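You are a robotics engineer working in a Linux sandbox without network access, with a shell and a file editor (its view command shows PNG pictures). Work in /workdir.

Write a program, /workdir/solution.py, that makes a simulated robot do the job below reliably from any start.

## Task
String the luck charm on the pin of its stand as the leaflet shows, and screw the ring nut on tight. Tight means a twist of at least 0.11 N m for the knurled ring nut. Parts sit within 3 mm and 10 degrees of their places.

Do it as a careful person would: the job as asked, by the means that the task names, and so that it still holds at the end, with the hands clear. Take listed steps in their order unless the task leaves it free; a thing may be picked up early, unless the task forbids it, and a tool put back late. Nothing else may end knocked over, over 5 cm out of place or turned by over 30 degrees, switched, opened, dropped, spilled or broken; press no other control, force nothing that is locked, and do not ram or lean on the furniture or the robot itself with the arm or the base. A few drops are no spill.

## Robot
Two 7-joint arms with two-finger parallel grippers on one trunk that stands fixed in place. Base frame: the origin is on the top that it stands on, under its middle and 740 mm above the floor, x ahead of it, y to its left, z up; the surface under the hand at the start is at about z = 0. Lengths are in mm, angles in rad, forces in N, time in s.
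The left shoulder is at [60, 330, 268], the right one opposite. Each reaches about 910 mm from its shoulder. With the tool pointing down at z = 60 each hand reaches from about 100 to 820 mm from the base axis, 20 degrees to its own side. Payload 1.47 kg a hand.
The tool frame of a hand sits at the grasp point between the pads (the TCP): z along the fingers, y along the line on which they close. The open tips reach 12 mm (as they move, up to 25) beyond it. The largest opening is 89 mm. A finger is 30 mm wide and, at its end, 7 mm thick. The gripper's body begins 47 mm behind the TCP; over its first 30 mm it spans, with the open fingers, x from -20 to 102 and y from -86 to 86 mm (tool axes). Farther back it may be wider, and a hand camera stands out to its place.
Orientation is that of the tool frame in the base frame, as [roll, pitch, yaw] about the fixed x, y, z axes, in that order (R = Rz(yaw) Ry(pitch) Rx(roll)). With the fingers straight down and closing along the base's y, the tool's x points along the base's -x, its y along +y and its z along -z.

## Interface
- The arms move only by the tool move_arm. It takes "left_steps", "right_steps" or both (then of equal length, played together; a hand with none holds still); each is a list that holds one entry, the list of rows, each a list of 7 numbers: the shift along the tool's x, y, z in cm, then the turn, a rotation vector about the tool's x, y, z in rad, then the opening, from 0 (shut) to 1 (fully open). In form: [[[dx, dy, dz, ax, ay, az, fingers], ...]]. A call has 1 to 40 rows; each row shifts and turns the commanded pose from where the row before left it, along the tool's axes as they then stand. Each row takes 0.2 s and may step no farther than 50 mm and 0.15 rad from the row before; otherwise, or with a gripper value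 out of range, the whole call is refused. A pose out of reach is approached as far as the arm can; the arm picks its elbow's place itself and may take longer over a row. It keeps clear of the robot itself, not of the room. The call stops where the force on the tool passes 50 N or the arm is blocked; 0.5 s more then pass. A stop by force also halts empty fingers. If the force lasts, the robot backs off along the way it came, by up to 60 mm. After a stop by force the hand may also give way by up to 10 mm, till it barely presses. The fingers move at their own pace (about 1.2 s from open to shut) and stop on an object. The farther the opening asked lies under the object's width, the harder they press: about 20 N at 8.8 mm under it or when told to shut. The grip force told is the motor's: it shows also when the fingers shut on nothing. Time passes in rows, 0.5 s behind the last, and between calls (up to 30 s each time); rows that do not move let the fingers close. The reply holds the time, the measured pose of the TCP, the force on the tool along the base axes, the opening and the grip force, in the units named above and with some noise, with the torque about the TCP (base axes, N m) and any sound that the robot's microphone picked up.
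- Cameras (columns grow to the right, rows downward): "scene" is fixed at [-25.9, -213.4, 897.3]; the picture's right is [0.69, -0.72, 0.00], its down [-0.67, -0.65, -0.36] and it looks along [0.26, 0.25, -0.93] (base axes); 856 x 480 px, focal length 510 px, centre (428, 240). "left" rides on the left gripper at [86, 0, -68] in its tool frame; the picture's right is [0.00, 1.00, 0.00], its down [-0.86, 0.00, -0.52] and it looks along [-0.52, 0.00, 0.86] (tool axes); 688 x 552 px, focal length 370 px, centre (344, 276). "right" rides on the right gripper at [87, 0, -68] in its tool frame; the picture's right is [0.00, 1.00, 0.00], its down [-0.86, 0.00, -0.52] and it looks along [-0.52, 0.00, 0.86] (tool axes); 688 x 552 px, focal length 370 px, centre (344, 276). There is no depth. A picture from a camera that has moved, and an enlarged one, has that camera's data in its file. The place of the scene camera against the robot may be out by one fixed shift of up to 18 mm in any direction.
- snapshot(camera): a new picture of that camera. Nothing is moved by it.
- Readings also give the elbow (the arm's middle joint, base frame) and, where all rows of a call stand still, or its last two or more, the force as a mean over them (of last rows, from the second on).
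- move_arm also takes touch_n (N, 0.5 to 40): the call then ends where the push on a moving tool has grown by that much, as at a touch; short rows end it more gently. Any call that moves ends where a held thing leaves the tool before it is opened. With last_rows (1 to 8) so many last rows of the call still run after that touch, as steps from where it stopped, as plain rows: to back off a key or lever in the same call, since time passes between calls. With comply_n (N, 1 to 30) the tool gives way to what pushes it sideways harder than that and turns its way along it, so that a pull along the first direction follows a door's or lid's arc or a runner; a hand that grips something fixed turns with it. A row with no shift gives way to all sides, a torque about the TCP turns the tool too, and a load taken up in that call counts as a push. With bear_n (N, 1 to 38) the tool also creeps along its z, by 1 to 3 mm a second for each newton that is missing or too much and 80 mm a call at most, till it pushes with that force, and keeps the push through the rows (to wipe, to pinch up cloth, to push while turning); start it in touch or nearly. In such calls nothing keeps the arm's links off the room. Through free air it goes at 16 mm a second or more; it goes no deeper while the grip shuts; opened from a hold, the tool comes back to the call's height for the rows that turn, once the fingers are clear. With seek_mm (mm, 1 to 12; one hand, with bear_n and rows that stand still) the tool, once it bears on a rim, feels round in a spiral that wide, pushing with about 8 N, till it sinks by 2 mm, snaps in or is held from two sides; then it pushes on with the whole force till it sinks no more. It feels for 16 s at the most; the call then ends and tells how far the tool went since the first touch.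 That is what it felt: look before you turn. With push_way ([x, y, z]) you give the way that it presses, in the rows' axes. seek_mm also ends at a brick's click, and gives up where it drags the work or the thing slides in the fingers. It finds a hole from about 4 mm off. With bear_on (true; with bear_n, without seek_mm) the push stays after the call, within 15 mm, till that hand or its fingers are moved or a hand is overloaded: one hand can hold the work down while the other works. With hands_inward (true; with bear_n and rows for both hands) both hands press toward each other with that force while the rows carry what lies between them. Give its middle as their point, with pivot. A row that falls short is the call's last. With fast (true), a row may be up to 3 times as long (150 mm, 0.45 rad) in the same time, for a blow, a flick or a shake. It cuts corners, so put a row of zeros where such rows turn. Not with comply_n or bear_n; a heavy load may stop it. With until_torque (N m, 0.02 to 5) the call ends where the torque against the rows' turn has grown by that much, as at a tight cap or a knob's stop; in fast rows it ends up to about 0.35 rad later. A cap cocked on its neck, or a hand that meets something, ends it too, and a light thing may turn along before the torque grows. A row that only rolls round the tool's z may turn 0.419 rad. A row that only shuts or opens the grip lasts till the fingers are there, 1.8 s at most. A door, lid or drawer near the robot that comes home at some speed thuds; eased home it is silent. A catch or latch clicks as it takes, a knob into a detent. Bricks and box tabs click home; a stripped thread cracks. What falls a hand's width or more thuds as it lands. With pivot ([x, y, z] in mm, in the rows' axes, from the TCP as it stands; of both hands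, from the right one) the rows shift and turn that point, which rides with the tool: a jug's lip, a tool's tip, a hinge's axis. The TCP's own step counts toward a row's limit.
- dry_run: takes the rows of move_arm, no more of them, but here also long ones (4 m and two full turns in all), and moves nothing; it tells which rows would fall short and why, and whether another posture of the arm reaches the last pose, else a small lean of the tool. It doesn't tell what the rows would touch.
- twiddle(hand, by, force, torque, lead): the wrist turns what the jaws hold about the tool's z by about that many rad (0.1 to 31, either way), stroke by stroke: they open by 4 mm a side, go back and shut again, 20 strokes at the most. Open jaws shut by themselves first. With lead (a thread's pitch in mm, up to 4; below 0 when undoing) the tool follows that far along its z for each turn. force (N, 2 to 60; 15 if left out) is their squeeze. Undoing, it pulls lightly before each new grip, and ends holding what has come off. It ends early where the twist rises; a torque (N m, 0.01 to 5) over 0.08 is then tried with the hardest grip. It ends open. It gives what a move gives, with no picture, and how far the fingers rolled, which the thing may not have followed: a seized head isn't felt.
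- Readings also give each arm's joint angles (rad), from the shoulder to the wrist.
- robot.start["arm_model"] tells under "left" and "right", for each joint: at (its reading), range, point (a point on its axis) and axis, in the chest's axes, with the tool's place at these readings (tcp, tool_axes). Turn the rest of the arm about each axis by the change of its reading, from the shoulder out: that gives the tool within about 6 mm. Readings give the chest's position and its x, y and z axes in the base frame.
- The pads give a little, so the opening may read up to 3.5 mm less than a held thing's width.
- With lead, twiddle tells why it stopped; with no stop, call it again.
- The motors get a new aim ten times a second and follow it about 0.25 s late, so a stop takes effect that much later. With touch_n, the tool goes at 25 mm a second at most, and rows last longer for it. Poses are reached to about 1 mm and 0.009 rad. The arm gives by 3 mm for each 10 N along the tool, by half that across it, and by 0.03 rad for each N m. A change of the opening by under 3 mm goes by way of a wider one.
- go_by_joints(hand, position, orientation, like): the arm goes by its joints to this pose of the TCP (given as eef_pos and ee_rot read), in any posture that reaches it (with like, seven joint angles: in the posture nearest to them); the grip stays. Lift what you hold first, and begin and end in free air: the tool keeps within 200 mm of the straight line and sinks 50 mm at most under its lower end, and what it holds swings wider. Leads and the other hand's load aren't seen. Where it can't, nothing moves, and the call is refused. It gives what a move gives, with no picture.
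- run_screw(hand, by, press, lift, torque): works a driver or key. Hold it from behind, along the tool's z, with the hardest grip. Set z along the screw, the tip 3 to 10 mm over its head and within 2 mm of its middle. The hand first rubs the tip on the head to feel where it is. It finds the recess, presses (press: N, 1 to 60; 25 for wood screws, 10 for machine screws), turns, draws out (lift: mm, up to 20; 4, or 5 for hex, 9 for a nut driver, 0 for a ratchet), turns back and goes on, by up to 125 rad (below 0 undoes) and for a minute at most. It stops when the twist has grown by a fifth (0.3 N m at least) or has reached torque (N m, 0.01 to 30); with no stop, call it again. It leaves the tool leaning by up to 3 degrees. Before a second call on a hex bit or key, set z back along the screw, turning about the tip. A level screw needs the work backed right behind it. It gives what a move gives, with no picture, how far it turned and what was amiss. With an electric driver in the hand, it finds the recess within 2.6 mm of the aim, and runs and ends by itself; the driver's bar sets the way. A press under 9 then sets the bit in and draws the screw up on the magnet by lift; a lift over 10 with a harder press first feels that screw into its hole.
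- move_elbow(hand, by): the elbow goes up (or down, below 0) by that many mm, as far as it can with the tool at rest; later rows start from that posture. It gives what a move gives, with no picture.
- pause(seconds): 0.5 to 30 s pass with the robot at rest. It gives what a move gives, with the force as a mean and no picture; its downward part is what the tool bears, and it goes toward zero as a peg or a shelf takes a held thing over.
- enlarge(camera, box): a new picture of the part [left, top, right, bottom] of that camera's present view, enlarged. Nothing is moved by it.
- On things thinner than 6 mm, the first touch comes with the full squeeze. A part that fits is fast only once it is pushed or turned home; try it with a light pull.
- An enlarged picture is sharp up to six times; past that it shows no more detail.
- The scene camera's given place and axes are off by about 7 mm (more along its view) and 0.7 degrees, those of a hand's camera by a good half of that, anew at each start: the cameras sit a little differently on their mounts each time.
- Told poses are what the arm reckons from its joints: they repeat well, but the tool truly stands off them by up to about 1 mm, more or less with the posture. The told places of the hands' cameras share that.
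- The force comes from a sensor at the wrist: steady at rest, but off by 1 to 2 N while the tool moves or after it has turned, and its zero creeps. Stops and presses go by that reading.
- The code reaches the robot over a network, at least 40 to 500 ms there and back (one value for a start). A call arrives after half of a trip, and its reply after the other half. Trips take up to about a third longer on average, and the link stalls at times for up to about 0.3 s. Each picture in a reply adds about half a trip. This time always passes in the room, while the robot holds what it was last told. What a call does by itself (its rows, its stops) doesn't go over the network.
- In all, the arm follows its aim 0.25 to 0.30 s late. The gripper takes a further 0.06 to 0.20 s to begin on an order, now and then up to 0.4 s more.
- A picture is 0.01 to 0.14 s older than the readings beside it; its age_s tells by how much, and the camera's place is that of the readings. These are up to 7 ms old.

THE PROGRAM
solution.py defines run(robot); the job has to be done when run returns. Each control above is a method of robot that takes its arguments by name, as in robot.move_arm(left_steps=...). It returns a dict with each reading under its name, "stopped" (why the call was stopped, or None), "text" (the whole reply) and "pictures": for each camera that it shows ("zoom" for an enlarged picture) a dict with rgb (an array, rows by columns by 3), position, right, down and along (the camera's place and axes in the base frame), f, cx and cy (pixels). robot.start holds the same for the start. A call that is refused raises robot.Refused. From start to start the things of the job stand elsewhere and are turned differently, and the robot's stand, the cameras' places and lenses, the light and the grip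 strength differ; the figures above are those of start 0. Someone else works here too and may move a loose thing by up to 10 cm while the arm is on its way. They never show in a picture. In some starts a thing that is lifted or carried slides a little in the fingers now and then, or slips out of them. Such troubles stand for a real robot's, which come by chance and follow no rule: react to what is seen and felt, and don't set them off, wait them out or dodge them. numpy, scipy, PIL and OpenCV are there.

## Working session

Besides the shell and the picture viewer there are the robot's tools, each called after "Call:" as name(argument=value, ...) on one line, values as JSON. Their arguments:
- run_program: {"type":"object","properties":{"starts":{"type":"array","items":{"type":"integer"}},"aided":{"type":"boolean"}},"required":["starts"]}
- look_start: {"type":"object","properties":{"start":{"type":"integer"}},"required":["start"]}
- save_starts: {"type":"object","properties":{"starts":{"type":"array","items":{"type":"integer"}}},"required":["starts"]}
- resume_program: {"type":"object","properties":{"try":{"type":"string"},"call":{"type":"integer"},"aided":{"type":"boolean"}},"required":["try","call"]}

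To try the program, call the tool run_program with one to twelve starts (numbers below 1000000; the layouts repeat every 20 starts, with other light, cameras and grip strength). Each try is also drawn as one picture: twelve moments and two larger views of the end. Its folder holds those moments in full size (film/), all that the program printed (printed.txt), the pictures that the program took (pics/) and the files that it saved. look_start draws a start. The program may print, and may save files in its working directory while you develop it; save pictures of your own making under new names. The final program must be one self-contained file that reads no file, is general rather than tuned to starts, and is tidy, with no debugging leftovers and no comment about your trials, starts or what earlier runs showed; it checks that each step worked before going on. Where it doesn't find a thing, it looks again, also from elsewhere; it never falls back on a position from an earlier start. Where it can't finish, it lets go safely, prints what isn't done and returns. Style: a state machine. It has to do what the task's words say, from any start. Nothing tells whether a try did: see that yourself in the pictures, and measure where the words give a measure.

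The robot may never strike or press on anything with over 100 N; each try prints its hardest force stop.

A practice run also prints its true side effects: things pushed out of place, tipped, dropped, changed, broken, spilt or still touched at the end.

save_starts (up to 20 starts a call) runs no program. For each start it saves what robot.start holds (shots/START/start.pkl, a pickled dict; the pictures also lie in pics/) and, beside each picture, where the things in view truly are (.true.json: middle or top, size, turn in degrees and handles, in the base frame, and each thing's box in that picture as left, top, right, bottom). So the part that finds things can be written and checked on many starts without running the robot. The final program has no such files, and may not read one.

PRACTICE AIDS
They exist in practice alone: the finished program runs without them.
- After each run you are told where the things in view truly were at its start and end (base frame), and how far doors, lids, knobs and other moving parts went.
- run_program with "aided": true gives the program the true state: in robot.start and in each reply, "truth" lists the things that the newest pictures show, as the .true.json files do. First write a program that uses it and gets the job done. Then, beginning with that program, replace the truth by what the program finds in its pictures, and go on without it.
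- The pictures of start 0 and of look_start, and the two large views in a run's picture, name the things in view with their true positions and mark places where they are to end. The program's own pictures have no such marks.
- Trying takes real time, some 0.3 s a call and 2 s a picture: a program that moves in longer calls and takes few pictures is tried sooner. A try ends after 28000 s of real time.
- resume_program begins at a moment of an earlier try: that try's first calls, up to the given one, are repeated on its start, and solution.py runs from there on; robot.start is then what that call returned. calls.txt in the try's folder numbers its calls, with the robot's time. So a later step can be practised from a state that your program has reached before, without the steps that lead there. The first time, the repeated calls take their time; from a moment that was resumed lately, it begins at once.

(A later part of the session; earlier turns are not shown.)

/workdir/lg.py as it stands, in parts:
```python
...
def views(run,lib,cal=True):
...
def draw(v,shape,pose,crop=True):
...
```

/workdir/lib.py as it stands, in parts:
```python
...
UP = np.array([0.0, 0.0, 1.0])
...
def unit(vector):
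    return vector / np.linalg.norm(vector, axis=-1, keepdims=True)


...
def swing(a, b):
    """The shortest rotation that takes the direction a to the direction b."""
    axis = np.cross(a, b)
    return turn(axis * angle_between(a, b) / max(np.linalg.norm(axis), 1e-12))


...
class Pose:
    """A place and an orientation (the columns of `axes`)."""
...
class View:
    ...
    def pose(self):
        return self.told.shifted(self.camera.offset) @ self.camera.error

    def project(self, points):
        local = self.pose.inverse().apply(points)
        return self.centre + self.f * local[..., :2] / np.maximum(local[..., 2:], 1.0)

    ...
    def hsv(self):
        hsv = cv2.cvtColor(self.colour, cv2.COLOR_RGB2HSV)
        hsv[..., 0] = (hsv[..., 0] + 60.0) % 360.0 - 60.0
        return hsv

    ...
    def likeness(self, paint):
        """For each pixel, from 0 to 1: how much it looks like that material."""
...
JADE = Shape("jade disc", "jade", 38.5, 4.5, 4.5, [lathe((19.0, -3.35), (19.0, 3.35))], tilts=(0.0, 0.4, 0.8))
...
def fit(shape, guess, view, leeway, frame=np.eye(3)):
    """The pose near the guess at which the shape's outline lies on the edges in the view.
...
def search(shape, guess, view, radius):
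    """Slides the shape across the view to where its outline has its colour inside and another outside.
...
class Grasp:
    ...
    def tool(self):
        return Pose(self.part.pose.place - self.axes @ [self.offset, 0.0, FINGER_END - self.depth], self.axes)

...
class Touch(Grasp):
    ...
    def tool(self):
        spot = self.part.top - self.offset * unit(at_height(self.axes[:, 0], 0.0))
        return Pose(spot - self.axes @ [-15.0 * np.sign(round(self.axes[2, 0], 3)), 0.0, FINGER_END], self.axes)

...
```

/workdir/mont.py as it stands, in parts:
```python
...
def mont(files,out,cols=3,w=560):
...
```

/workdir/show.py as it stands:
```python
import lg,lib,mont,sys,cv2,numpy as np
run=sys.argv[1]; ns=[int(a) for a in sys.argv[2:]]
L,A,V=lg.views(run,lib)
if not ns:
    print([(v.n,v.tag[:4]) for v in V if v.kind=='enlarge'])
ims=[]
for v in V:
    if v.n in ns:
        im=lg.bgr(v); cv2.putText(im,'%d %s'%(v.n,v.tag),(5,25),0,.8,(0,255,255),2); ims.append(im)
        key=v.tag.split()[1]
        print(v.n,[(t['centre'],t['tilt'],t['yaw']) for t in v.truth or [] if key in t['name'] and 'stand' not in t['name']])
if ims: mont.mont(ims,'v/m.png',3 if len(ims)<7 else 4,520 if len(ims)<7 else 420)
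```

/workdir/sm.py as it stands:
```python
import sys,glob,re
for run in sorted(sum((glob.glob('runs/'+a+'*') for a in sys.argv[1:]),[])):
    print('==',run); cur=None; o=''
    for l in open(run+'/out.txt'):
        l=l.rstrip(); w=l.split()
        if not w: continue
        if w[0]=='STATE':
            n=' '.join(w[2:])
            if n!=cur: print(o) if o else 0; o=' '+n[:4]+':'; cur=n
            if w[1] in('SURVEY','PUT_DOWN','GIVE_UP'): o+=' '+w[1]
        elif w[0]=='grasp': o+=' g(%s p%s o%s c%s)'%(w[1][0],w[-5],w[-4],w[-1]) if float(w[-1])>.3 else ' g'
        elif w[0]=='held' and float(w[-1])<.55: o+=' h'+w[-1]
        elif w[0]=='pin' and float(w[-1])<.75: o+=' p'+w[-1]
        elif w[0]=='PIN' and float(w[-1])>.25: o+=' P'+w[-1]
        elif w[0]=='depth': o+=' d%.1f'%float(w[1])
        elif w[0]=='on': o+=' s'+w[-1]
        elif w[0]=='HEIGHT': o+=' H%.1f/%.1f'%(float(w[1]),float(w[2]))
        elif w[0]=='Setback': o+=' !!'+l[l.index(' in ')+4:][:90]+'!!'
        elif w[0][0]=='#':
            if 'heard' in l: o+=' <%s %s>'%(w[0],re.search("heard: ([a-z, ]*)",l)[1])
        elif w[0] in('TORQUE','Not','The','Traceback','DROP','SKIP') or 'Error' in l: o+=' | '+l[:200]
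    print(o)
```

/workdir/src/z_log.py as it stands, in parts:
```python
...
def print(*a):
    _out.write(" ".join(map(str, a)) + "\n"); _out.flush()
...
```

Call:
run_program(starts=[40,42,43,48,49,52], aided=true)

```text
start 40: the program ran to its end; ended at 729 s after 378 calls; force stops 0; side effects: none; picture: runs/018_start40/film.png
truly, at the start (base frame, mm): stringing stand middle [245.0, -15.0, 106.0], turned 168.0 degrees; rosewood bead middle [367.0, 256.0, 9.0], turned -83.0 degrees; large brass coin middle [235.0, -150.0, 19.0], turned -90.0 degrees; jade disc middle [305.0, -150.0, 23.0], turned -90.0 degrees; lacquer bead middle [285.0, 221.0, 21.0], turned 12.0 degrees; jade disc middle [305.0, -225.0, 23.0], turned -90.0 degrees; large brass coin middle [235.0, -225.0, 19.0], turned -90.0 degrees; porcelain bead middle [173.0, 255.0, 9.0], turned 151.0 degrees; knurled ring nut middle [351.0, -90.0, 19.0], turned 176.0 degrees; luck charm leaflet middle [477.0, -54.0, 133.0], turned -90.0 degrees; amber bead middle [308.0, 149.0, 18.0], turned -92.0 degrees; coin board middle [270.0, -215.0, 11.0], turned -90.0 degrees; bead board middle [275.0, 215.0, 4.0], turned -92.0 degrees; onyx bead middle [243.0, 281.0, 17.0], turned -92.0 degrees
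truly, at the end (base frame, mm): stringing stand middle [245.0, -15.0, 106.0], turned 168.0 degrees; jade disc middle [245.0, -15.0, 143.0], turned -50.0 degrees; jade disc middle [245.0, -15.0, 178.0], turned -38.0 degrees; large brass coin middle [245.0, -15.0, 184.0], turned -58.0 degrees; porcelain bead middle [245.0, -15.0, 193.0], turned 134.0 degrees; knurled ring nut middle [245.0, -15.0, 221.0], turned -102.0 degrees; red t-shirt middle [149.0, 757.0, 43.0], its own corners (two of the hem, then the upper outer ends) [[68.0, 769.0, 7.0], [157.0, 784.0, 6.0], [168.0, 657.0, 6.0], [95.0, 833.0, 7.0]], the middle of its top edge [237.0, 697.0, 7.0], 16% lying open; onyx bead middle [243.0, 281.0, 17.0], turned -92.0 degrees; coin board middle [270.0, -215.0, 11.0], turned -90.0 degrees; bamboo washing basket middle [50.0, 750.0, 38.0], turned -90.0 degrees; bead board middle [275.0, 215.0, 4.0], turned -92.0 degrees

start 42: the program ran to its end; ended at 819 s after 360 calls; force stops 0; side effects: none; picture: runs/018_start42/film.png
truly, at the start (base frame, mm): stringing stand middle [283.0, 37.0, 106.0], turned -74.0 degrees; rosewood bead middle [371.0, 311.0, 17.0], turned -154.0 degrees; large brass coin middle [335.0, -100.0, 19.0], turned -90.0 degrees; jade disc middle [405.0, -100.0, 23.0], turned -90.0 degrees; lacquer bead middle [382.0, 264.0, 21.0], turned -97.0 degrees; jade disc middle [405.0, -175.0, 23.0], turned -90.0 degrees; large brass coin middle [335.0, -175.0, 19.0], turned -90.0 degrees; porcelain bead middle [358.0, 218.0, 17.0], turned -173.0 degrees; knurled ring nut middle [451.0, -316.0, 19.0], turned 81.0 degrees; luck charm leaflet middle [565.0, 109.0, 133.0], turned -87.0 degrees; amber bead middle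 [398.0, 188.0, 18.0], turned -81.0 degrees; bead board middle [353.0, 247.0, 4.0], turned -81.0 degrees; coin board middle [370.0, -165.0, 11.0], turned -90.0 degrees; onyx bead middle [308.0, 306.0, 17.0], turned -81.0 degrees
truly, at the end (base frame, mm): stringing stand middle [283.0, 37.0, 106.0], turned -74.0 degrees; jade disc middle [283.0, 37.0, 143.0], turned -74.0 degrees; lacquer bead middle [282.0, 38.0, 160.0], turned -50.0 degrees; jade disc middle [283.0, 37.0, 178.0], turned -64.0 degrees; large brass coin middle [283.0, 37.0, 184.0], turned -49.0 degrees; porcelain bead middle [283.0, 38.0, 193.0], turned 159.0 degrees; knurled ring nut middle [283.0, 37.0, 221.0], turned 99.0 degrees; onyx bead middle [308.0, 306.0, 17.0], turned -81.0 degrees; bead board middle [353.0, 247.0, 4.0], turned -81.0 degrees; coin board middle [370.0, -165.0, 11.0], turned -90.0 degrees

start 43: the program ran to its end; ended at 738 s after 338 calls; force stops 0; side effects: none; picture: runs/018_start43/film.png
truly, at the start (base frame, mm): stringing stand middle [184.0, 38.0, 106.0], turned 80.0 degrees; rosewood bead middle [270.0, 262.0, 17.0], turned -88.0 degrees; large brass coin middle [235.0, -100.0, 19.0], turned -90.0 degrees; jade disc middle [305.0, -100.0, 23.0], turned -90.0 degrees; lacquer bead middle [335.0, 95.0, 13.0], turned -131.0 degrees; jade disc middle [305.0, -175.0, 23.0], turned -90.0 degrees; large brass coin middle [235.0, -175.0, 19.0], turned -90.0 degrees; porcelain bead middle [367.0, 340.0, 9.0], turned 147.0 degrees; knurled ring nut middle [165.0, -121.0, 19.0], turned 29.0 degrees; luck charm leaflet middle [480.0, 35.0, 133.0], turned -90.0 degrees; amber bead middle [292.0, 181.0, 18.0], turned -91.0 degrees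; bead board middle [258.0, 247.0, 4.0], turned -91.0 degrees; coin board middle [270.0, -165.0, 11.0], turned -90.0 degrees; onyx bead middle [224.0, 312.0, 17.0], turned -91.0 degrees
truly, at the end (base frame, mm): stringing stand middle [184.0, 38.0, 106.0], turned 80.0 degrees; rosewood bead middle [184.0, 38.0, 127.0], turned -159.0 degrees; jade disc middle [184.0, 38.0, 143.0], turned -65.0 degrees; lacquer bead middle [184.0, 38.0, 160.0], turned -151.0 degrees; jade disc middle [185.0, 38.0, 178.0], turned -39.0 degrees; large brass coin middle [184.0, 37.0, 184.0], turned -44.0 degrees; porcelain bead middle [184.0, 38.0, 193.0], turned 83.0 degrees; knurled ring nut middle [184.0, 38.0, 221.0], turned 20.0 degrees; onyx bead middle [224.0, 312.0, 17.0], turned -91.0 degrees; bead board middle [258.0, 247.0, 4.0], turned -91.0 degrees; coin board middle [270.0, -165.0, 11.0], turned -90.0 degrees

start 48: the program ran to its end; ended at 1084 s after 499 calls; force stops 0; side effects: none; picture: runs/018_start48/film.png
truly, at the start (base frame, mm): stringing stand middle [336.0, -79.0, 106.0], turned 89.0 degrees; rosewood bead middle [152.0, -187.0, 9.0], turned 93.0 degrees; large brass coin middle [291.0, -201.0, 19.0], turned -88.0 degrees; jade disc middle [361.0, -199.0, 23.0], turned -88.0 degrees; lacquer bead middle [399.0, 269.0, 13.0], turned -165.0 degrees; jade disc middle [363.0, -274.0, 23.0], turned -88.0 degrees; large brass coin middle [293.0, -276.0, 19.0], turned -88.0 degrees; porcelain bead middle [210.0, -95.0, 9.0], turned -31.0 degrees; knurled ring nut middle [223.0, -238.0, 19.0], turned 1.0 degrees; luck charm leaflet middle [520.0, -57.0, 133.0], turned -89.0 degrees; amber bead middle [361.0, 70.0, 18.0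], turned -82.0 degrees; bead board middle [317.0, 130.0, 4.0], turned -82.0 degrees; onyx bead middle [274.0, 189.0, 17.0], turned -82.0 degrees; coin board middle [328.0, -265.0, 11.0], turned -88.0 degrees
truly, at the end (base frame, mm): stringing stand middle [336.0, -79.0, 106.0], turned 89.0 degrees; jade disc middle [335.0, -79.0, 143.0], turned -39.0 degrees; lacquer bead middle [336.0, -79.0, 160.0], turned 158.0 degrees; jade disc middle [336.0, -79.0, 178.0], turned -67.0 degrees; large brass coin middle [336.0, -79.0, 184.0], turned -62.0 degrees; porcelain bead middle [336.0, -79.0, 193.0], turned -25.0 degrees; knurled ring nut middle [336.0, -79.0, 221.0], turned -6.0 degrees; red t-shirt middle [199.0, 707.0, 43.0], its own corners (two of the hem, then the upper outer ends) [[118.0, 719.0, 7.0], [207.0, 734.0, 6.0], [218.0, 607.0, 6.0], [145.0, 783.0, 7.0]], the middle of its top edge [287.0, 647.0, 7.0], 16% lying open; bamboo washing basket middle [100.0, 700.0, 38.0], turned -90.0 degrees; coin board middle [326.0, -265.0, 11.0], turned -88.0 degrees

start 49: the program ran to its end; ended at 653 s after 386 calls; force stops 0; side effects: none; picture: runs/018_start49/film.png
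truly, at the start (base frame, mm): stringing stand middle [226.0, 188.0, 106.0], turned 101.0 degrees; rosewood bead middle [168.0, 457.0, 9.0], turned -132.0 degrees; large brass coin middle [235.0, 50.0, 19.0], turned -90.0 degrees; jade disc middle [305.0, 50.0, 23.0], turned -90.0 degrees; lacquer bead middle [339.0, 196.0, 13.0], turned 94.0 degrees; jade disc middle [305.0, -25.0, 23.0], turned -90.0 degrees; large brass coin middle [235.0, -25.0, 19.0], turned -90.0 degrees; porcelain bead middle [213.0, 395.0, 17.0], turned -62.0 degrees; knurled ring nut middle [359.0, -188.0, 19.0], turned -33.0 degrees; luck charm leaflet middle [477.0, 193.0, 133.0], turned -89.0 degrees; amber bead middle [317.0, 335.0, 18.0], turned -89.0 degrees; bead board middle [281.0, 400.0, 4.0], turned -89.0 degrees; onyx bead middle [245.0, 464.0, 17.0], turned -89.0 degrees; coin board middle [270.0, -15.0, 11.0], turned -90.0 degrees
truly, at the end (base frame, mm): stringing stand middle [226.0, 188.0, 106.0], turned 101.0 degrees; rosewood bead middle [226.0, 188.0, 127.0], turned 157.0 degrees; large brass coin middle [226.0, 189.0, 137.0], turned -93.0 degrees; jade disc middle [227.0, 188.0, 143.0], turned -74.0 degrees; lacquer bead middle [227.0, 188.0, 160.0], turned 77.0 degrees; jade disc middle [226.0, 188.0, 178.0], turned 161.0 degrees; large brass coin middle [226.0, 188.0, 184.0], turned 157.0 degrees; porcelain bead middle [227.0, 188.0, 193.0], turned -107.0 degrees; knurled ring nut middle [226.0, 188.0, 221.0], turned -110.0 degrees; onyx bead middle [245.0, 464.0, 17.0], turned -89.0 degrees; bead board middle [281.0, 400.0, 4.0], turned -89.0 degrees; amber bead middle [317.0, 335.0, 18.0], turned -89.0 degrees; coin board middle [270.0, -15.0, 11.0], turned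 -90.0 degrees; luck charm leaflet middle [477.0, 193.0, 133.0], turned -89.0 degrees

start 52: the program ran to its end; ended at 645 s after 325 calls; force stops 0; side effects: none; picture: runs/018_start52/film.png
truly, at the start (base frame, mm): stringing stand middle [296.0, -56.0, 106.0], turned -95.0 degrees; rosewood bead middle [266.0, 142.0, 9.0], turned -92.0 degrees; large brass coin middle [335.0, -200.0, 19.0], turned -90.0 degrees; jade disc middle [405.0, -200.0, 23.0], turned -90.0 degrees; lacquer bead middle [411.0, 273.0, 13.0], turned -74.0 degrees; jade disc middle [405.0, -275.0, 23.0], turned -90.0 degrees; large brass coin middle [335.0, -275.0, 19.0], turned -90.0 degrees; porcelain bead middle [258.0, 58.0, 9.0], turned -85.0 degrees; knurled ring nut middle [356.0, -397.0, 19.0], turned 20.0 degrees; luck charm leaflet middle [566.0, -48.0, 133.0], turned -88.0 degrees; coin board middle [370.0, -265.0, 11.0], turned -90.0 degrees; amber bead middle [405.0, 70.0, 18.0], turned -90.0 degrees; bead board middle [370.0, 135.0, 4.0], turned -90.0 degrees; onyx bead middle [335.0, 200.0, 17.0], turned -90.0 degrees
truly, at the end (base frame, mm): stringing stand middle [296.0, -56.0, 106.0], turned -95.0 degrees; rosewood bead middle [296.0, -57.0, 127.0], turned -127.0 degrees; jade disc middle [296.0, -56.0, 143.0], turned -62.0 degrees; lacquer bead middle [295.0, -56.0, 160.0], turned -114.0 degrees; jade disc middle [295.0, -56.0, 178.0], turned -71.0 degrees; large brass coin middle [296.0, -56.0, 184.0], turned -52.0 degrees; porcelain bead middle [296.0, -56.0, 193.0], turned -103.0 degrees; knurled ring nut middle [296.0, -56.0, 221.0], turned 54.0 degrees; red t-shirt middle [249.0, 707.0, 43.0], its own corners (two of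 the hem, then the upper outer ends) [[168.0, 719.0, 7.0], [257.0, 734.0, 6.0], [268.0, 607.0, 6.0], [195.0, 783.0, 7.0]], the middle of its top edge [337.0, 647.0, 7.0], 16% lying open; bamboo washing basket middle [150.0, 700.0, 38.0], turned -90.0 degrees; coin board middle [370.0, -265.0, 11.0], turned -90.0 degrees; checked towel middle [44.0, 700.0, 22.0], its own corners [[-48.0, 799.0, 31.0], [-48.0, 593.0, 34.0], [139.0, 606.0, 6.0], [150.0, 817.0, 6.0]], 36% lying open; onyx bead middle [335.0, 200.0, 17.0], turned -90.0 degrees
```

```bash
cd /workdir && python3 sm.py 018 | cut -c1-420; grep -c leant runs/018*/out.txt; tail -qn1 runs/018*/out.txt
```

```text
== runs/018_start40
 rose: SURVEY g h0.44 d2.9 d7.0 s0.63 H0.1/0.4
 bras: g d7.2 s0.8 H-0.2/0.4
 jade: g d6.4 s0.8 H-0.7/0.3
 lacq: g d7.7 s0.46 H-0.2/0.3
 jade: g d6.7 s0.66 H0.1/0.0
 bras: g d7.4 s0.75 H-0.1/0.1
 porc: g(G p-0.4 o7 c1.59) d6.7 s0.66 H-0.5/0.1
 ring: g !!FIND_PIN: the right arm was stopped in row 8 (right hand): the held thing left the tool; t!! SURVEY g(G p0.0 o0 c0.69) d6.0 s0.87 H3.3/0.1 s0.87 H-0.9/0.1 | The luck charm is strung, and the ring nut is tight.
== runs/018_start42
 rose: SURVEY g h0.53 d6.8 s0.6 H-2.0/0.0
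 bras: g d7.3 s0.84 H0.5/0.0
 jade: g d7.4 s0.81 H0.2/0.1
 lacq: g !!APPROACH: it is not where it was!! SURVEY g h0.52 d6.9 s0.43 H-0.4/0.3
 jade: g d7.1 s0.77 H-0.4/0.2
 bras: g d7.2 s0.87 H-1.0/0.1
 porc: g d7.4 s0.62 H-0.2/0.2
 ring: g d6.1 s0.8 H4.5/0.1 s0.82 H0.2/0.1 | The luck charm is strung, and the ring nut is tight.
== runs/018_start43
 rose: SURVEY g d6.4 s0.64 H-1.1/0.0
 bras: g d7.7 s0.71 H-0.4/0.1
 jade: g d7.6 s0.76 H-0.7/0.4
 lacq: g d2.4 d7.7 s0.43 H0.3/0.1
 jade: g d6.4 s0.68 H0.5/0.3
 bras: g d8.0 s0.77 H-0.2/0.0
 porc: g d7.0 s0.68 H-0.9/0.3
 ring: g d6.4 s0.74 H3.2/0.1 s0.79 H-1.4/0.2 | The luck charm is strung, and the ring nut is tight.
== runs/018_start48
 rose: SURVEY g(G p-0.2 o4 c0.67) p0.7 P4.09 d3.0 d7.4 s0.67 H-0.1/0.1
 bras: g d7.9 s0.83 H-0.7/0.0
 jade: g g(G p0.0 o0 c2.67) d3.5 d3.4 d3.5 d3.4 d3.0 d3.3 d4.0 !!THREAD: it does not go on the pin!! SURVEY d1.9 d1.6 d1.2 d1.3 d1.3 d2.9 d1.4 !!THREAD: it does not go on the pin!! PUT_DOWN g(G p0.0 o0 c0.67) d7.3 s0.73 H-0.7/0.0
 lacq: g d7.4 s0.4 H1.0/0.1
 jade: g d7.0 s0.73 H0.5/0.1
 bras: g d6.9 s0.8 H0.4/0.2
 porc: g d6.7 s0.57 H-0.7/0.1
 ring: g(G p-0.2 o4 c0.86) d6.0 s0.83 H3.6/0.0 s0.82 H-1.3/0.1 | The luck charm is strung, and the ring nut is tight.
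== runs/018_start49
 rose: SURVEY g(G p-0.3 o7 c1.08) d2.3 d7.5 s0.66 H-0.2/0.1
 bras: g d6.6 s0.73 H0.7/0.3
 jade: g d7.0 s0.83 H0.5/0.2
 lacq: g d6.4 s0.51 H0.1/0.2
 jade: g d6.8 s0.7 H0.4/0.1
 bras: g d6.8 s0.86 H-0.0/0.0
 porc: g(G p-0.3 o7 c1.19) d8.0 s0.59 H-0.5/0.1
 ring: g d6.0 s0.79 H4.0/0.0 s0.76 H-0.9/0.1 | The luck charm is strung, and the ring nut is tight.
== runs/018_start52
 rose: SURVEY g d7.2 s0.7 H-0.8/0.3
 bras: g d7.0 s0.76 H0.4/0.2
 jade: g d7.1 s0.72 H0.8/0.3
 lacq: g d7.7 s0.53 H-0.1/0.1
 jade: g d6.3 s0.72 H-0.7/0.1
 bras: g d7.7 s0.85 H0.7/0.0
 porc: g d6.4 s0.64 H0.3/0.1
 ring: g d6.8 s0.72 H3.1/0.1 s0.84 H-1.3/0.4 | The luck charm is strung, and the ring nut is tight.
runs/018_start40/out.txt:0
runs/018_start42/out.txt:0
runs/018_start43/out.txt:0
runs/018_start48/out.txt:0
runs/018_start49/out.txt:0
runs/018_start52/out.txt:0
real time 911 cpu 57
real time 932 cpu 43
real time 860 cpu 35
real time 1239 cpu 52
real time 825 cpu 43
real time 778 cpu 35
```

```bash
cd /workdir && grep -n "STATE" runs/018_start48/out.txt | sed -n 11,22p; awk '/STATE APPROACH jade/{c++} c==1' runs/018_start48/out.txt | head -90 | cut -c1-200
```

```text
170:STATE INSPECT brass coin
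175:STATE APPROACH jade disc
213:STATE PICK jade disc
224:STATE FIND_PIN jade disc
237:STATE THREAD jade disc
296:STATE RECOVER jade disc
299:STATE SURVEY jade disc
339:STATE FIND_PIN jade disc
352:STATE THREAD jade disc
411:STATE RECOVER jade disc
414:STATE PUT_DOWN jade disc
422:STATE APPROACH jade disc
STATE APPROACH jade disc
   #108 dry_run  every row is in reach
   #109 209s move_arm r 3  [335.8, -78.2, 305.3] F [-0.1, 0.5, 0.3] T 0.01 w 49.3 0.0 [ 0.7 -0.4  0.   2.2  0.   1.3 -1.8] 
   #110 211s go_by_joints r 0  [361.6, -200.6, 305.4] F [-0.1, 0.1, -0.3] T 0.0 w 49.3 0.0 [ 0.3 -0.5  0.1  2.3  0.1  1.4 -1. ] 
   #111 dry_run  every row is in reach
grasp Gright [ 362.  -200.    22.5] -1.83 0.0 0 8.0 9.0 0.01
   #112 214s move_arm r 4  [362.3, -199.3, 246.7] F [-0.4, 0.2, -0.5] T 0.0 w 49.3 0.0 [ 0.3 -0.5  0.1  2.4  0.1  1.2 -1. ] 
   #113 217s move_arm r 3 {'touch_n': 7.0} [362.0, -199.7, 198.5] F [-0.3, 0.0, -0.4] T 0.01 w 49.3 0.0 [ 0.3 -0.5  0.1  2.6  0.1  1.  -1. ] 
   #114 enlarge {'camera': 'right'} 
seen [ 359.42 -202.39   15.79] [-0. -0.  1.] 0.48 3.17
seen [ 360.38 -198.69   23.14] [0.28 0.29 0.92] 0.67 4.44
seen [ 360.15 -199.68   21.66] [0.24 0.72 0.65] 0.71 4.65
seen [ 359.42 -202.39   15.79] [-0. -0.  1.] 0.48 3.17
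   #115 223s move_arm r 6 {'touch_n': 7.0} [358.3, -203.6, 84.4] F [-0.1, -0.1, 0.2] T -0.01 w 49.3 0.1 [ 0.3 -0.2  0.1  2.8  0.1  0.6 -1. ] 
   #116 enlarge {'camera': 'right'} 
seen [ 358.52 -206.3    13.8 ] [-0. -0.  1.] 0.47 3.1
seen [ 360.31 -203.34   15.22] [0.01 0.19 0.98] 0.55 3.63
seen [ 360.22 -203.93   13.8 ] [-0.18  0.61  0.77] 0.5 3.29
seen [ 358.46 -206.27   13.83] [-0. -0.  1.] 0.43 2.8
   #117 dry_run  every row is in reach
   #118 230s move_arm r 10  [359.5, -202.6, 305.5] F [0.0, 0.0, 0.3] T 0.02 w 49.3 0.0 [ 0.3 -0.5  0.1  2.3  0.   1.4 -1. ] 
   #119 231s go_by_joints r 0  [358.1, -206.5, 304.9] F [-0.2, -0.1, 0.4] T 0.01 w 49.3 0.1 [ 0.2 -0.5  0.1  2.3  0.1  1.4 -0.8] 
   #120 dry_run  every row is in reach
grasp Gright [ 358.31 -207.1    12.5 ] -1.96 0.0 0 8.0 2.7 2.67
   #121 233s move_arm r 4  [358.3, -207.4, 247.4] F [0.2, 0.3, 0.3] T -0.01 w 49.3 0.1 [ 0.2 -0.5  0.1  2.5  0.1  1.2 -0.9] 
   #122 236s move_arm r 4 {'touch_n': 7.0} [358.2, -207.1, 194.7] F [0.0, 0.1, 0.0] T 0.01 w 49.3 0.2 [ 0.3 -0.5  0.1  2.6  0.1  1.  -0.9] 
   #123 enlarge {'camera': 'right'} 
seen [ 358.96 -202.65   13.89] [ 0. -0.  1.] 0.55 3.67
seen [ 359.16 -203.24   12.09] [0.27 0.01 0.96] 0.57 3.77
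seen [ 359.57 -201.02   17.57] [0.29 0.6  0.74] 0.64 4.23
seen [ 358.97 -202.66   13.9 ] [-0. -0.  1.] 0.56 3.72
   #124 243s move_arm r 6 {'touch_n': 7.0} [359.3, -204.2, 85.2] F [0.2, 0.0, 0.2] T 0.0 w 49.3 0.0 [ 0.2 -0.2  0.2  2.7  0.1  0.6 -0.8] 
   #125 enlarge {'camera': 'right'} 
seen [ 356.73 -205.46   14.03] [-0. -0.  1.] 0.43 2.83
seen [ 359.48 -201.93   17.4 ] [0.05 0.14 0.99] 0.56 3.75
seen [ 359.62 -202.91   14.83] [0.5  0.54 0.68] 0.51 3.36
seen [ 356.73 -205.52   13.9 ] [-0. -0.  1.] 0.47 3.09
   #126 dry_run  every row is in reach
STATE PICK jade disc
   #127 246s move_arm r 2  [356.7, -205.9, 78.4] F [0.0, 0.3, 0.4] T 0.0 w 49.3 0.0 [ 0.2 -0.2  0.2  2.8  0.1  0.6 -0.8] 
   #128 249s move_arm r 3 {'touch_n': 7.0} [356.5, -206.1, 41.8] F [-0.3, 0.1, 0.2] T -0.01 w 49.3 0.0 [ 0.2 -0.1  0.2  2.8  0.   0.4 -0.8] 
   #129 252s move_arm r 12 {'touch_n': 4.0} [356.6, -206.0, 30.8] F [0.3, -0.3, 0.5] T 0.0 w 49.3 0.1 [ 0.2 -0.   0.2  2.8  0.   0.4 -0.8] ["stopped in row 12 (right hand): the force on the tool chang
   #130 253s move_arm r 2 {'touch_n': 4.0} [356.7, -206.0, 30.7] F [-0.7, -0.3, 2.7] T 0.01 w 49.5 0.8 [ 0.2 -0.   0.2  2.8  0.   0.4 -0.8] 
   #131 enlarge {'camera': 'right'} 
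   #132 256s move_arm r 1  [357.4, -205.6, 32.4] F [-1.5, 0.5, 6.4] T -0.02 w 38.5 23.4 [ 0.2 -0.   0.2  2.8  0.   0.4 -0.8] 
expected [-1.15 -0.72 19.9 ] [ 0.  0. -1.]
   #133 258s move_arm r 8  [356.3, -206.4, 55.4] F [0.2, 0.1, -0.4] T 0.0 w 38.5 22.5 [ 0.2 -0.1  0.2  2.8  0.   0.5 -0.8] 
   #134 enlarge {'camera': 'right'} 
held [ 0.85 -0.58 12.67] [-0.11 -0.   -0.99] 0.62
STATE FIND_PIN jade disc
   #135 dry_run  every row is in reach
   #136 dry_run  every row is in reach
   #137 dry_run  every row is in reach
   #138 263s move_arm r 11  [355.9, -206.6, 304.9] F [-0.1, -0.1, -0.6] T 0.0 w 38.5 23.2 [ 0.3 -0.6  0.1  2.3  0.1  1.4 -0.8] 
   #139 266s go_by_joints r 0  [386.3, -72.6, 304.6] F [0.4, -0.1, 0.1] T 0.0 w 38.5 22.9 [ 0.7 -0.2  0.   2.  -0.1  1.4 -1. ] 
   #140 268s move_arm r 4  [387.0, -69.2, 252.2] F [0.1, 0.0, 0.0] T 0.01 w 38.5 22.9 [ 0.7 -0.1  0.   2.1 -0.1  1.2 -1. ] 
   #141 enlarge {'camera': 'right'} 
pin [334.79 -79.22 212.33] 0.92
   #142 271s move_arm r 6  [287.3, -86.7, 252.9] F [0.3, -0.1, -0.1] T 0.0 w 38.5 22.8 [ 0.8 -0.4  0.1  2.4 -0.   1.3 -0.9] 
   #143 enlarge {'camera': 'right'} 
pin [335.24 -78.6  213.21] 0.95
PIN [335.13 -78.38 213.31] 0.11
STATE THREAD jade disc
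   #144 274s move_arm r 3  [336.1, -77.5, 252.5] F [0.5, 0.3, -0.9] T 0.0 w 38.5 22.7 [ 0.7 -0.3  0.1  2.3 -0.1  1.2 -0.9] 
   #145 enlarge {'camera': 'right'} 
held [ 1.93 -0.56 12.11] [-0.11 -0.   -0.99] 0.69
   #146 276s move_arm r 5  [335.2, -79.0, 240.2] F [0.2, -0.1, -0.3] T 0.01 w 38.5 22.7 [ 0.7 -0.3  0.1  2.3 -0.1  1.2 -0.9] 
   #147 278s move_arm r 3  [336.5, -78.8, 233.5] F [0.2, 0.3, -0.5] T 0.0 w 38.5 22.5 [ 0.7 -0.3  0.1  2.3 -0.1  1.2 -0.9] 
   #148 282s move_arm r 19 {'touch_n': 4.5} [336.4, -78.5, 226.4] F [-0.5, 0.3, 0.4] T 0.02 w 38.5 22.9 [ 0.7 -0.3  0.1  2.3 -0.1  1.2 -0.9] ["stopped in row 16 (right hand): the force on the tool cha
   #149 284s move_arm r 7 {'touch_n': 4.5} [335.5, -78.4, 226.6] F [-0.2, -0.1, 0.8] T -0.01 w 38.5 22.8 [ 0.7 -0.3  0.1  2.3 -0.1  1.2 -0.9] ["stopped in row 5 (right hand): the force on the tool cha
depth 3.45
   #150 285s move_arm r 4  [335.5, -78.5, 240.1] F [0.0, 0.1, -0.4] T -0.01 w 38.5 22.5 [ 0.7 -0.3  0.1  2.3 -0.1  1.2 -0.9] 
   #151 enlarge {'camera': 'right'} 
held [ 1.54 -0.38 11.86] [-0.1   0.   -0.99] 0.68
   #152 287s move_arm r 2  [336.5, -79.7, 240.0] F [-0.1, -0.2, -0.2] T -0.01 w 38.5 22.8 [ 0.7 -0.3  0.1  2.3 -0.1  1.2 -0.9] 
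   #153 289s move_arm r 3  [335.2, -79.8, 232.7] F [0.1, 0.3, 0.1] T -0.01 w 38.5 22.4 [ 0.7 -0.3  0.1  2.3 -0.1  1.2 -0.9] 
   #154 293s move_arm r 18 {'touch_n': 4.5} [336.0, -78.4, 226.7] F [-0.5, 0.1, 1.0] T 0.0 w 38.5 22.4 [ 0.7 -0.3  0.1  2.3 -0.1  1.2 -0.9] ["stopped in row 15 (right hand): the force on the tool chan
   #155 295s move_arm r 8 {'touch_n': 4.5} [335.8, -79.2, 226.4] F [-0.4, -0.4, 0.7] T 0.0 w 38.5 22.2 [ 0.7 -0.3  0.1  2.3 -0.1  1.2 -0.9] ["stopped in row 6 (right hand): the force on the tool chang
depth 3.37
   #156 297s move_arm r 4  [335.6, -79.2, 240.5] F [0.2, 0.1, -0.4] T 0.0 w 38.5 23.0 [ 0.7 -0.3  0.1  2.3 -0.1  1.2 -0.9] 
   #157 enlarge {'camera': 'right'} 
held [ 1.89 -0.56 11.69] [-0.11 -0.   -0.99] 0.69
   #158 299s move_arm r 2  [335.7, -78.2, 239.3] F [-0.3, 0.0, -0.4] T 0.0 w 38.5 22.7 [ 0.7 -0.3  0.1  2.3 -0.1  1.2 -0.9] 
   #159 300s move_arm r 3  [335.7, -77.7, 232.3] F [-0.2, -0.1, -0.4] T 0.01 w 38.5 23.3 [ 0.7 -0.3  0.1  2.3 -0.1  1.2 -0.9] 
   #160 304s move_arm r 18 {'touch_n': 4.5} [336.1, -77.0, 226.3] F [-0.3, -0.3, 0.8] T 0.0 w 38.5 23.2 [ 0.7 -0.3  0.1  2.3 -0.1  1.2 -0.9] ["stopped in row 15 (right hand): the force on the tool cha
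   #161 306s move_arm r 8 {'touch_n': 4.5} [335.1, -77.7, 226.1] F [-0.4, 0.1, 1.2] T -0.01 w 38.5 23.0 [ 0.7 -0.3  0.1  2.3 -0.1  1.2 -0.9] ["stopped in row 5 (right hand): the force on the tool chan
depth 3.53
   #162 308s move_arm r 4  [335.1, -77.1, 240.3] F [0.0, 0.1, -0.5] T -0.01 w 38.5 22.6 [ 0.7 -0.3  0.1  2.3 -0.1  1.2 -0.9] 
   #163 enlarge {'camera': 'right'} 
held [ 2.12 -0.49 11.76] [-0.1   0.01 -1.  ] 0.68
```

```bash
cd /workdir && python3 show.py 018_start48 114 116 123 125 134 145
```

```text
114 [([361.0, -199.0, 23.0], 0, -88.0), ([363.0, -274.0, 23.0], 0, -88.0)]
116 [([361.0, -199.0, 23.0], 0, -88.0), ([363.0, -274.0, 23.0], 0, -88.0)]
123 [([361.0, -199.0, 23.0], 0, -88.0), ([363.0, -274.0, 23.0], 0, -88.0)]
125 [([361.0, -199.0, 23.0], 0, -88.0), ([363.0, -274.0, 23.0], 0, -88.0)]
134 [([359.0, -199.0, 45.0], 0, -88.0), ([362.0, -274.0, 23.0], 0, -88.0)]
145 [([335.0, -71.0, 241.0], 6, -57.0), ([362.0, -274.0, 23.0], 0, -88.0)]
```

View /workdir/v/m.png

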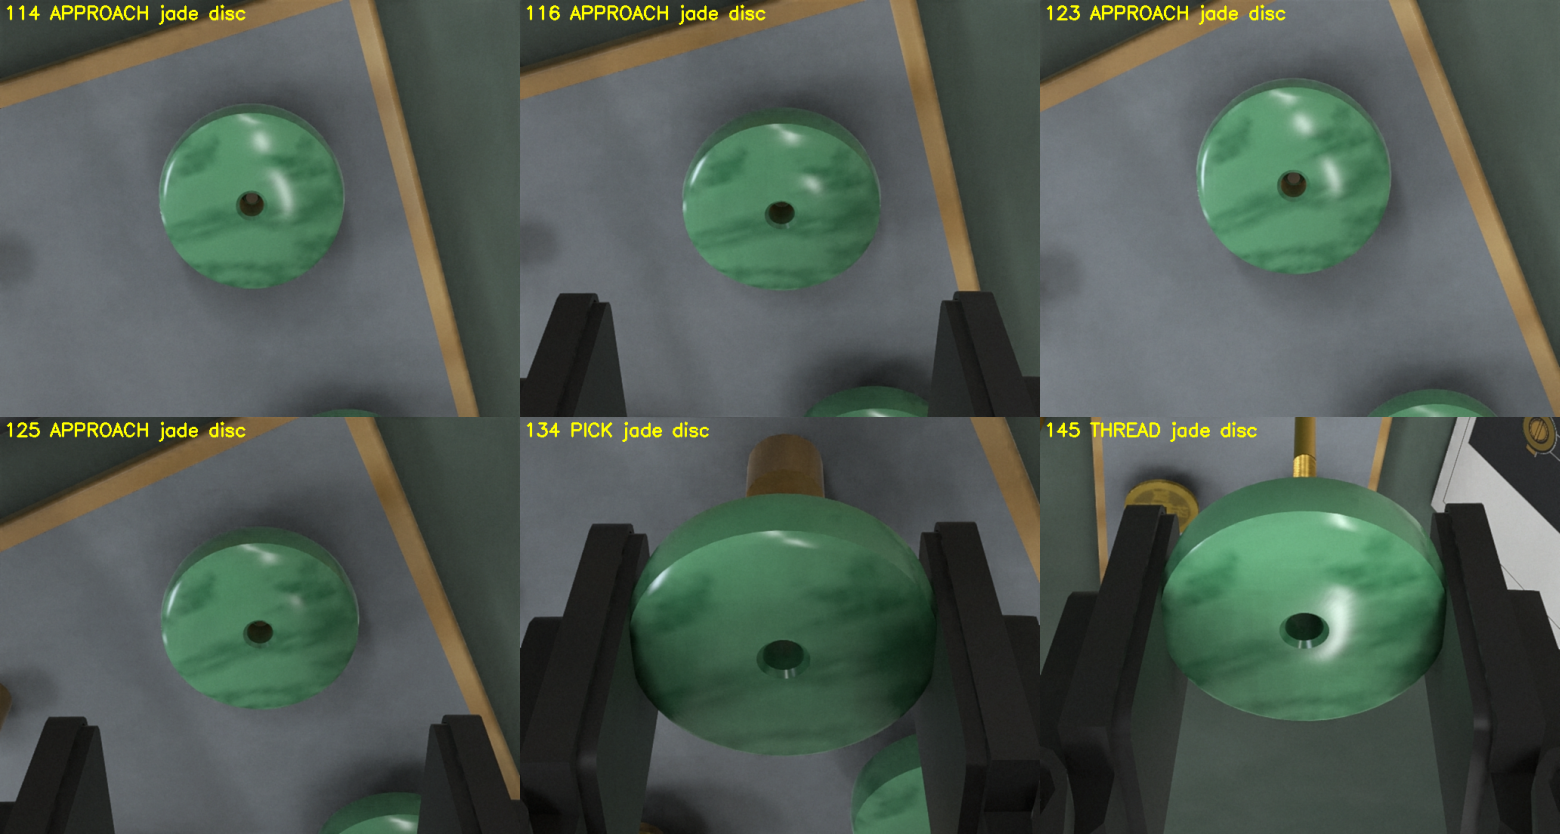

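```bash
cd /workdir && cat > t_j.py <<'E'
import lg,lib,mont,cv2,numpy as np
from lib import *
L,A,V=lg.views('018_start48',lib); V={v.n:v for v in V}
print(A['right'].camera.balance)
ims=[]
for n,c in ((116,[361,-199,22.5]),(134,[359,-199,45]),(145,[335,-71,241])):
    v=V[n]; ims.append(cv2.cvtColor((v.likeness('jade')*255).astype(np.uint8),cv2.COLOR_GRAY2BGR))
    u=v.project(np.array(c,float)).astype(int)
    for r in range(40,u[1],16): print(r,v.hsv[r,u[0]],end=' ')
    print()
for n,p in ((116,Pose(np.array([358.52,-206.3,13.8]),np.eye(3))),(134,V[134].tool@Pose(np.array([.85,-.58,12.67]),swing(UP,unit(np.array([-.11,0,-.99]))))),(145,V[145].tool@Pose(np.array([1.93,-.56,12.11]),swing(UP,unit(np.array([-.11,0,-.99])))))):
    ims.append(lg.draw(V[n],JADE,p,False)); print(p.place)
mont.mont(ims,'v/m.png',3,520)
E
python3 t_j.py
```

```text
[0.95 1.   1.07]
40 [213.18   0.08 107.94] 56 [206.98   0.08 108.59] 72 [206.04   0.1  106.24] 88 [201.34   0.07 102.48] 104 [210.08   0.09  95.66] 120 [206.78   0.09  84.18] 136 [202.77   0.09  66.37] 152 [138.31   0.31  73.66] 168 [138.17   0.29 140.7 ] 184 [136.16   0.21 163.68] 200 [139.03   0.38 135.58] 216 [138.9    0.4  131.03] 232 [139.85   0.37 133.2 ] 248 [139.53   0.38 132.29] 264 [139.3    0.37 132.58] 
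40 [35.43  0.45 70.56] 56 [35.15  0.47 71.2 ] 72 [38.6   0.58 67.11] 88 [36.69  0.58 73.27] 104 [128.52   0.34  88.1 ] 120 [134.39   0.4   94.21] 136 [136.53   0.41  97.73] 152 [140.03   0.29 140.26] 168 [137.43   0.31 135.84] 184 [138.13   0.38 121.59] 200 [139.1    0.39 121.41] 216 [140.16   0.39 116.9 ] 232 [139.9    0.38 112.57] 248 [140.23   0.38 103.78] 264 [140.35   0.38 101.03] 
40 [ 41.92   0.66 114.19] 56 [ 42.49   0.63 186.25] 72 [ 42.99   0.63 179.14] 88 [136.32   0.34  99.7 ] 104 [137.89   0.37 108.02] 120 [139.49   0.38 120.19] 136 [140.16   0.37 173.35] 152 [140.39   0.38 175.88] 168 [140.57   0.39 176.98] 184 [139.66   0.39 171.23] 200 [139.91   0.39 168.45] 216 [140.29   0.38 159.73] 232 [139.26   0.36 159.23] 
[ 358.52 -206.3    13.8 ]
[ 356.12 -205.35   42.73]
[335.42 -76.9  240.26]
```

View /workdir/v/m.png

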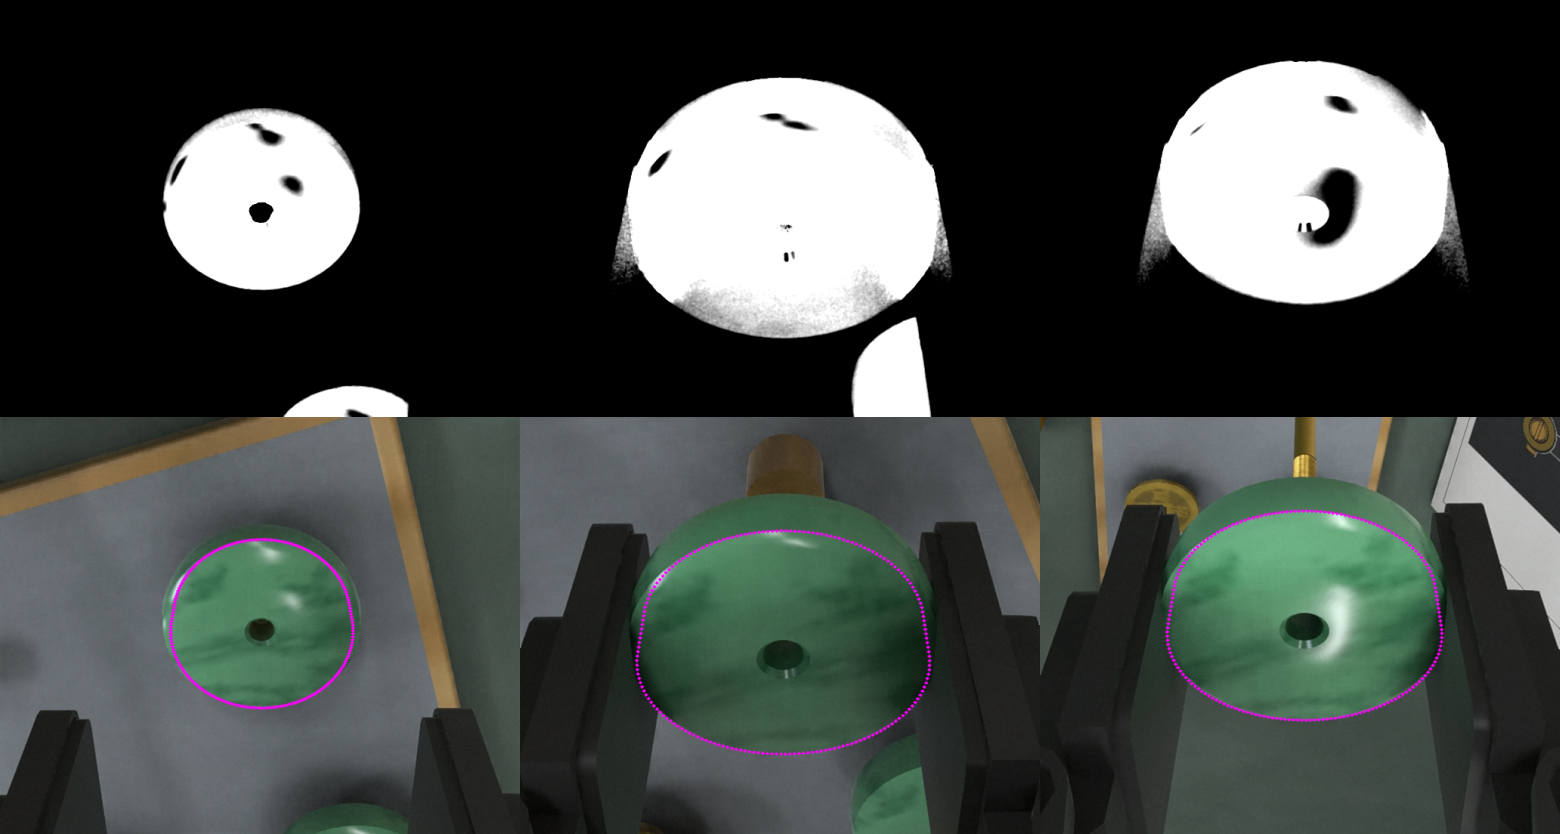

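```bash
cd /workdir && cat > t_j.py <<'E'
import lg,lib,mont,cv2,numpy as np
from lib import *
L,A,V=lg.views('018_start48',lib); V={v.n:v for v in V}
print(A['right'].camera.error.place)
ims=[];im2=[]
for n,c in ((114,[361,-199,22.5]),(116,[361,-199,22.5]),(134,[359,-199,45])):
    v=V[n]; p=Pose(np.array(c,float),np.eye(3)); ims.append(lg.draw(v,JADE,p))
    m=search(JADE,p,v,18); print(m.pose.place,m.sure)
    q,s=fit(JADE,m.pose,v,(3,3,3,.001,.001,.3)); print(q.place,s); im2.append(lg.draw(v,JADE,q))
mont.mont(ims+im2,'v/m.png',3,520)
for v in V.values():
  if v.n in (114,):
    print([t for t in v.truth if 'jade' in t['name']])
E
python3 t_j.py; grep -h -A3 "STATE PICK jade" runs/018*/out.txt >/dev/null; for r in runs/018*; do echo $r; awk '/STATE/{s=$3} s=="jade" && /^(held)/' $r/out.txt | awk '{printf "%s ",$NF}'; awk '/STATE/{s=$3} s=="jade" && /^(seen)/' $r/out.txt | awk '{printf "%s ",$(NF-1)}'; echo; done
```

```text
[ 1.3  -0.03 -6.84]
[ 360.31 -199.61   22.96] 0.77162075
[ 359.41 -202.33   15.93] 0.3157894736842105
[ 360.31 -199.62   22.95] 0.7830774
[ 360.52 -198.48   23.79] 0.7142857142857143
[ 358.24 -199.52   45.45] 0.7814851
[ 358.95 -198.87   46.55] 0.8321678321678322
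[{'name': 'jade disc', 'centre': [361.0, -199.0, 23.0], 'size': [39.0, 39.0, 9.0], 'yaw': -88.0, 'tilt': 0, 'foot_top_z': [18.0, 27.0]}, {'name': 'jade disc', 'centre': [363.0, -274.0, 23.0], 'size': [39.0, 39.0, 9.0], 'yaw': -88.0, 'tilt': 0, 'foot_top_z': [18.0, 27.0]}]
runs/018_start40
0.82 0.82 0.81 0.86 0.76 0.74 0.66 0.76 0.63 0.65 0.6 0.63 0.77 0.72 0.75 0.77 0.74 0.74 0.63 0.74 
runs/018_start42
0.83 0.84 0.86 0.87 0.82 0.81 0.75 0.82 0.8 0.8 0.66 0.8 0.81 0.81 0.79 0.81 0.79 0.81 0.74 0.79 
runs/018_start43
0.82 0.83 0.86 0.87 0.75 0.77 0.69 0.75 0.74 0.75 0.63 0.74 0.74 0.76 0.66 0.74 0.76 0.76 0.65 0.76 
runs/018_start48
0.62 0.69 0.68 0.69 0.68 0.68 0.68 0.69 0.62 0.66 0.66 0.66 0.65 0.65 0.65 0.86 0.89 0.81 0.82 0.48 0.67 0.71 0.48 0.47 0.55 0.5 0.43 0.55 0.57 0.64 0.56 0.43 0.56 0.51 0.47 0.75 0.76 0.77 0.75 0.73 0.73 0.68 0.72 0.76 0.77 0.74 0.76 0.8 0.79 0.67 0.8 
runs/018_start49
0.82 0.82 0.8 0.72 0.74 0.72 0.72 0.74 0.77 0.77 0.59 0.77 0.8 0.81 0.73 0.8 0.81 0.8 0.64 0.81 
runs/018_start52
0.78 0.83 0.83 0.87 0.76 0.75 0.71 0.76 0.79 0.77 0.61 0.77 0.77 0.75 0.72 0.77 0.79 0.8 0.62 0.79 
```

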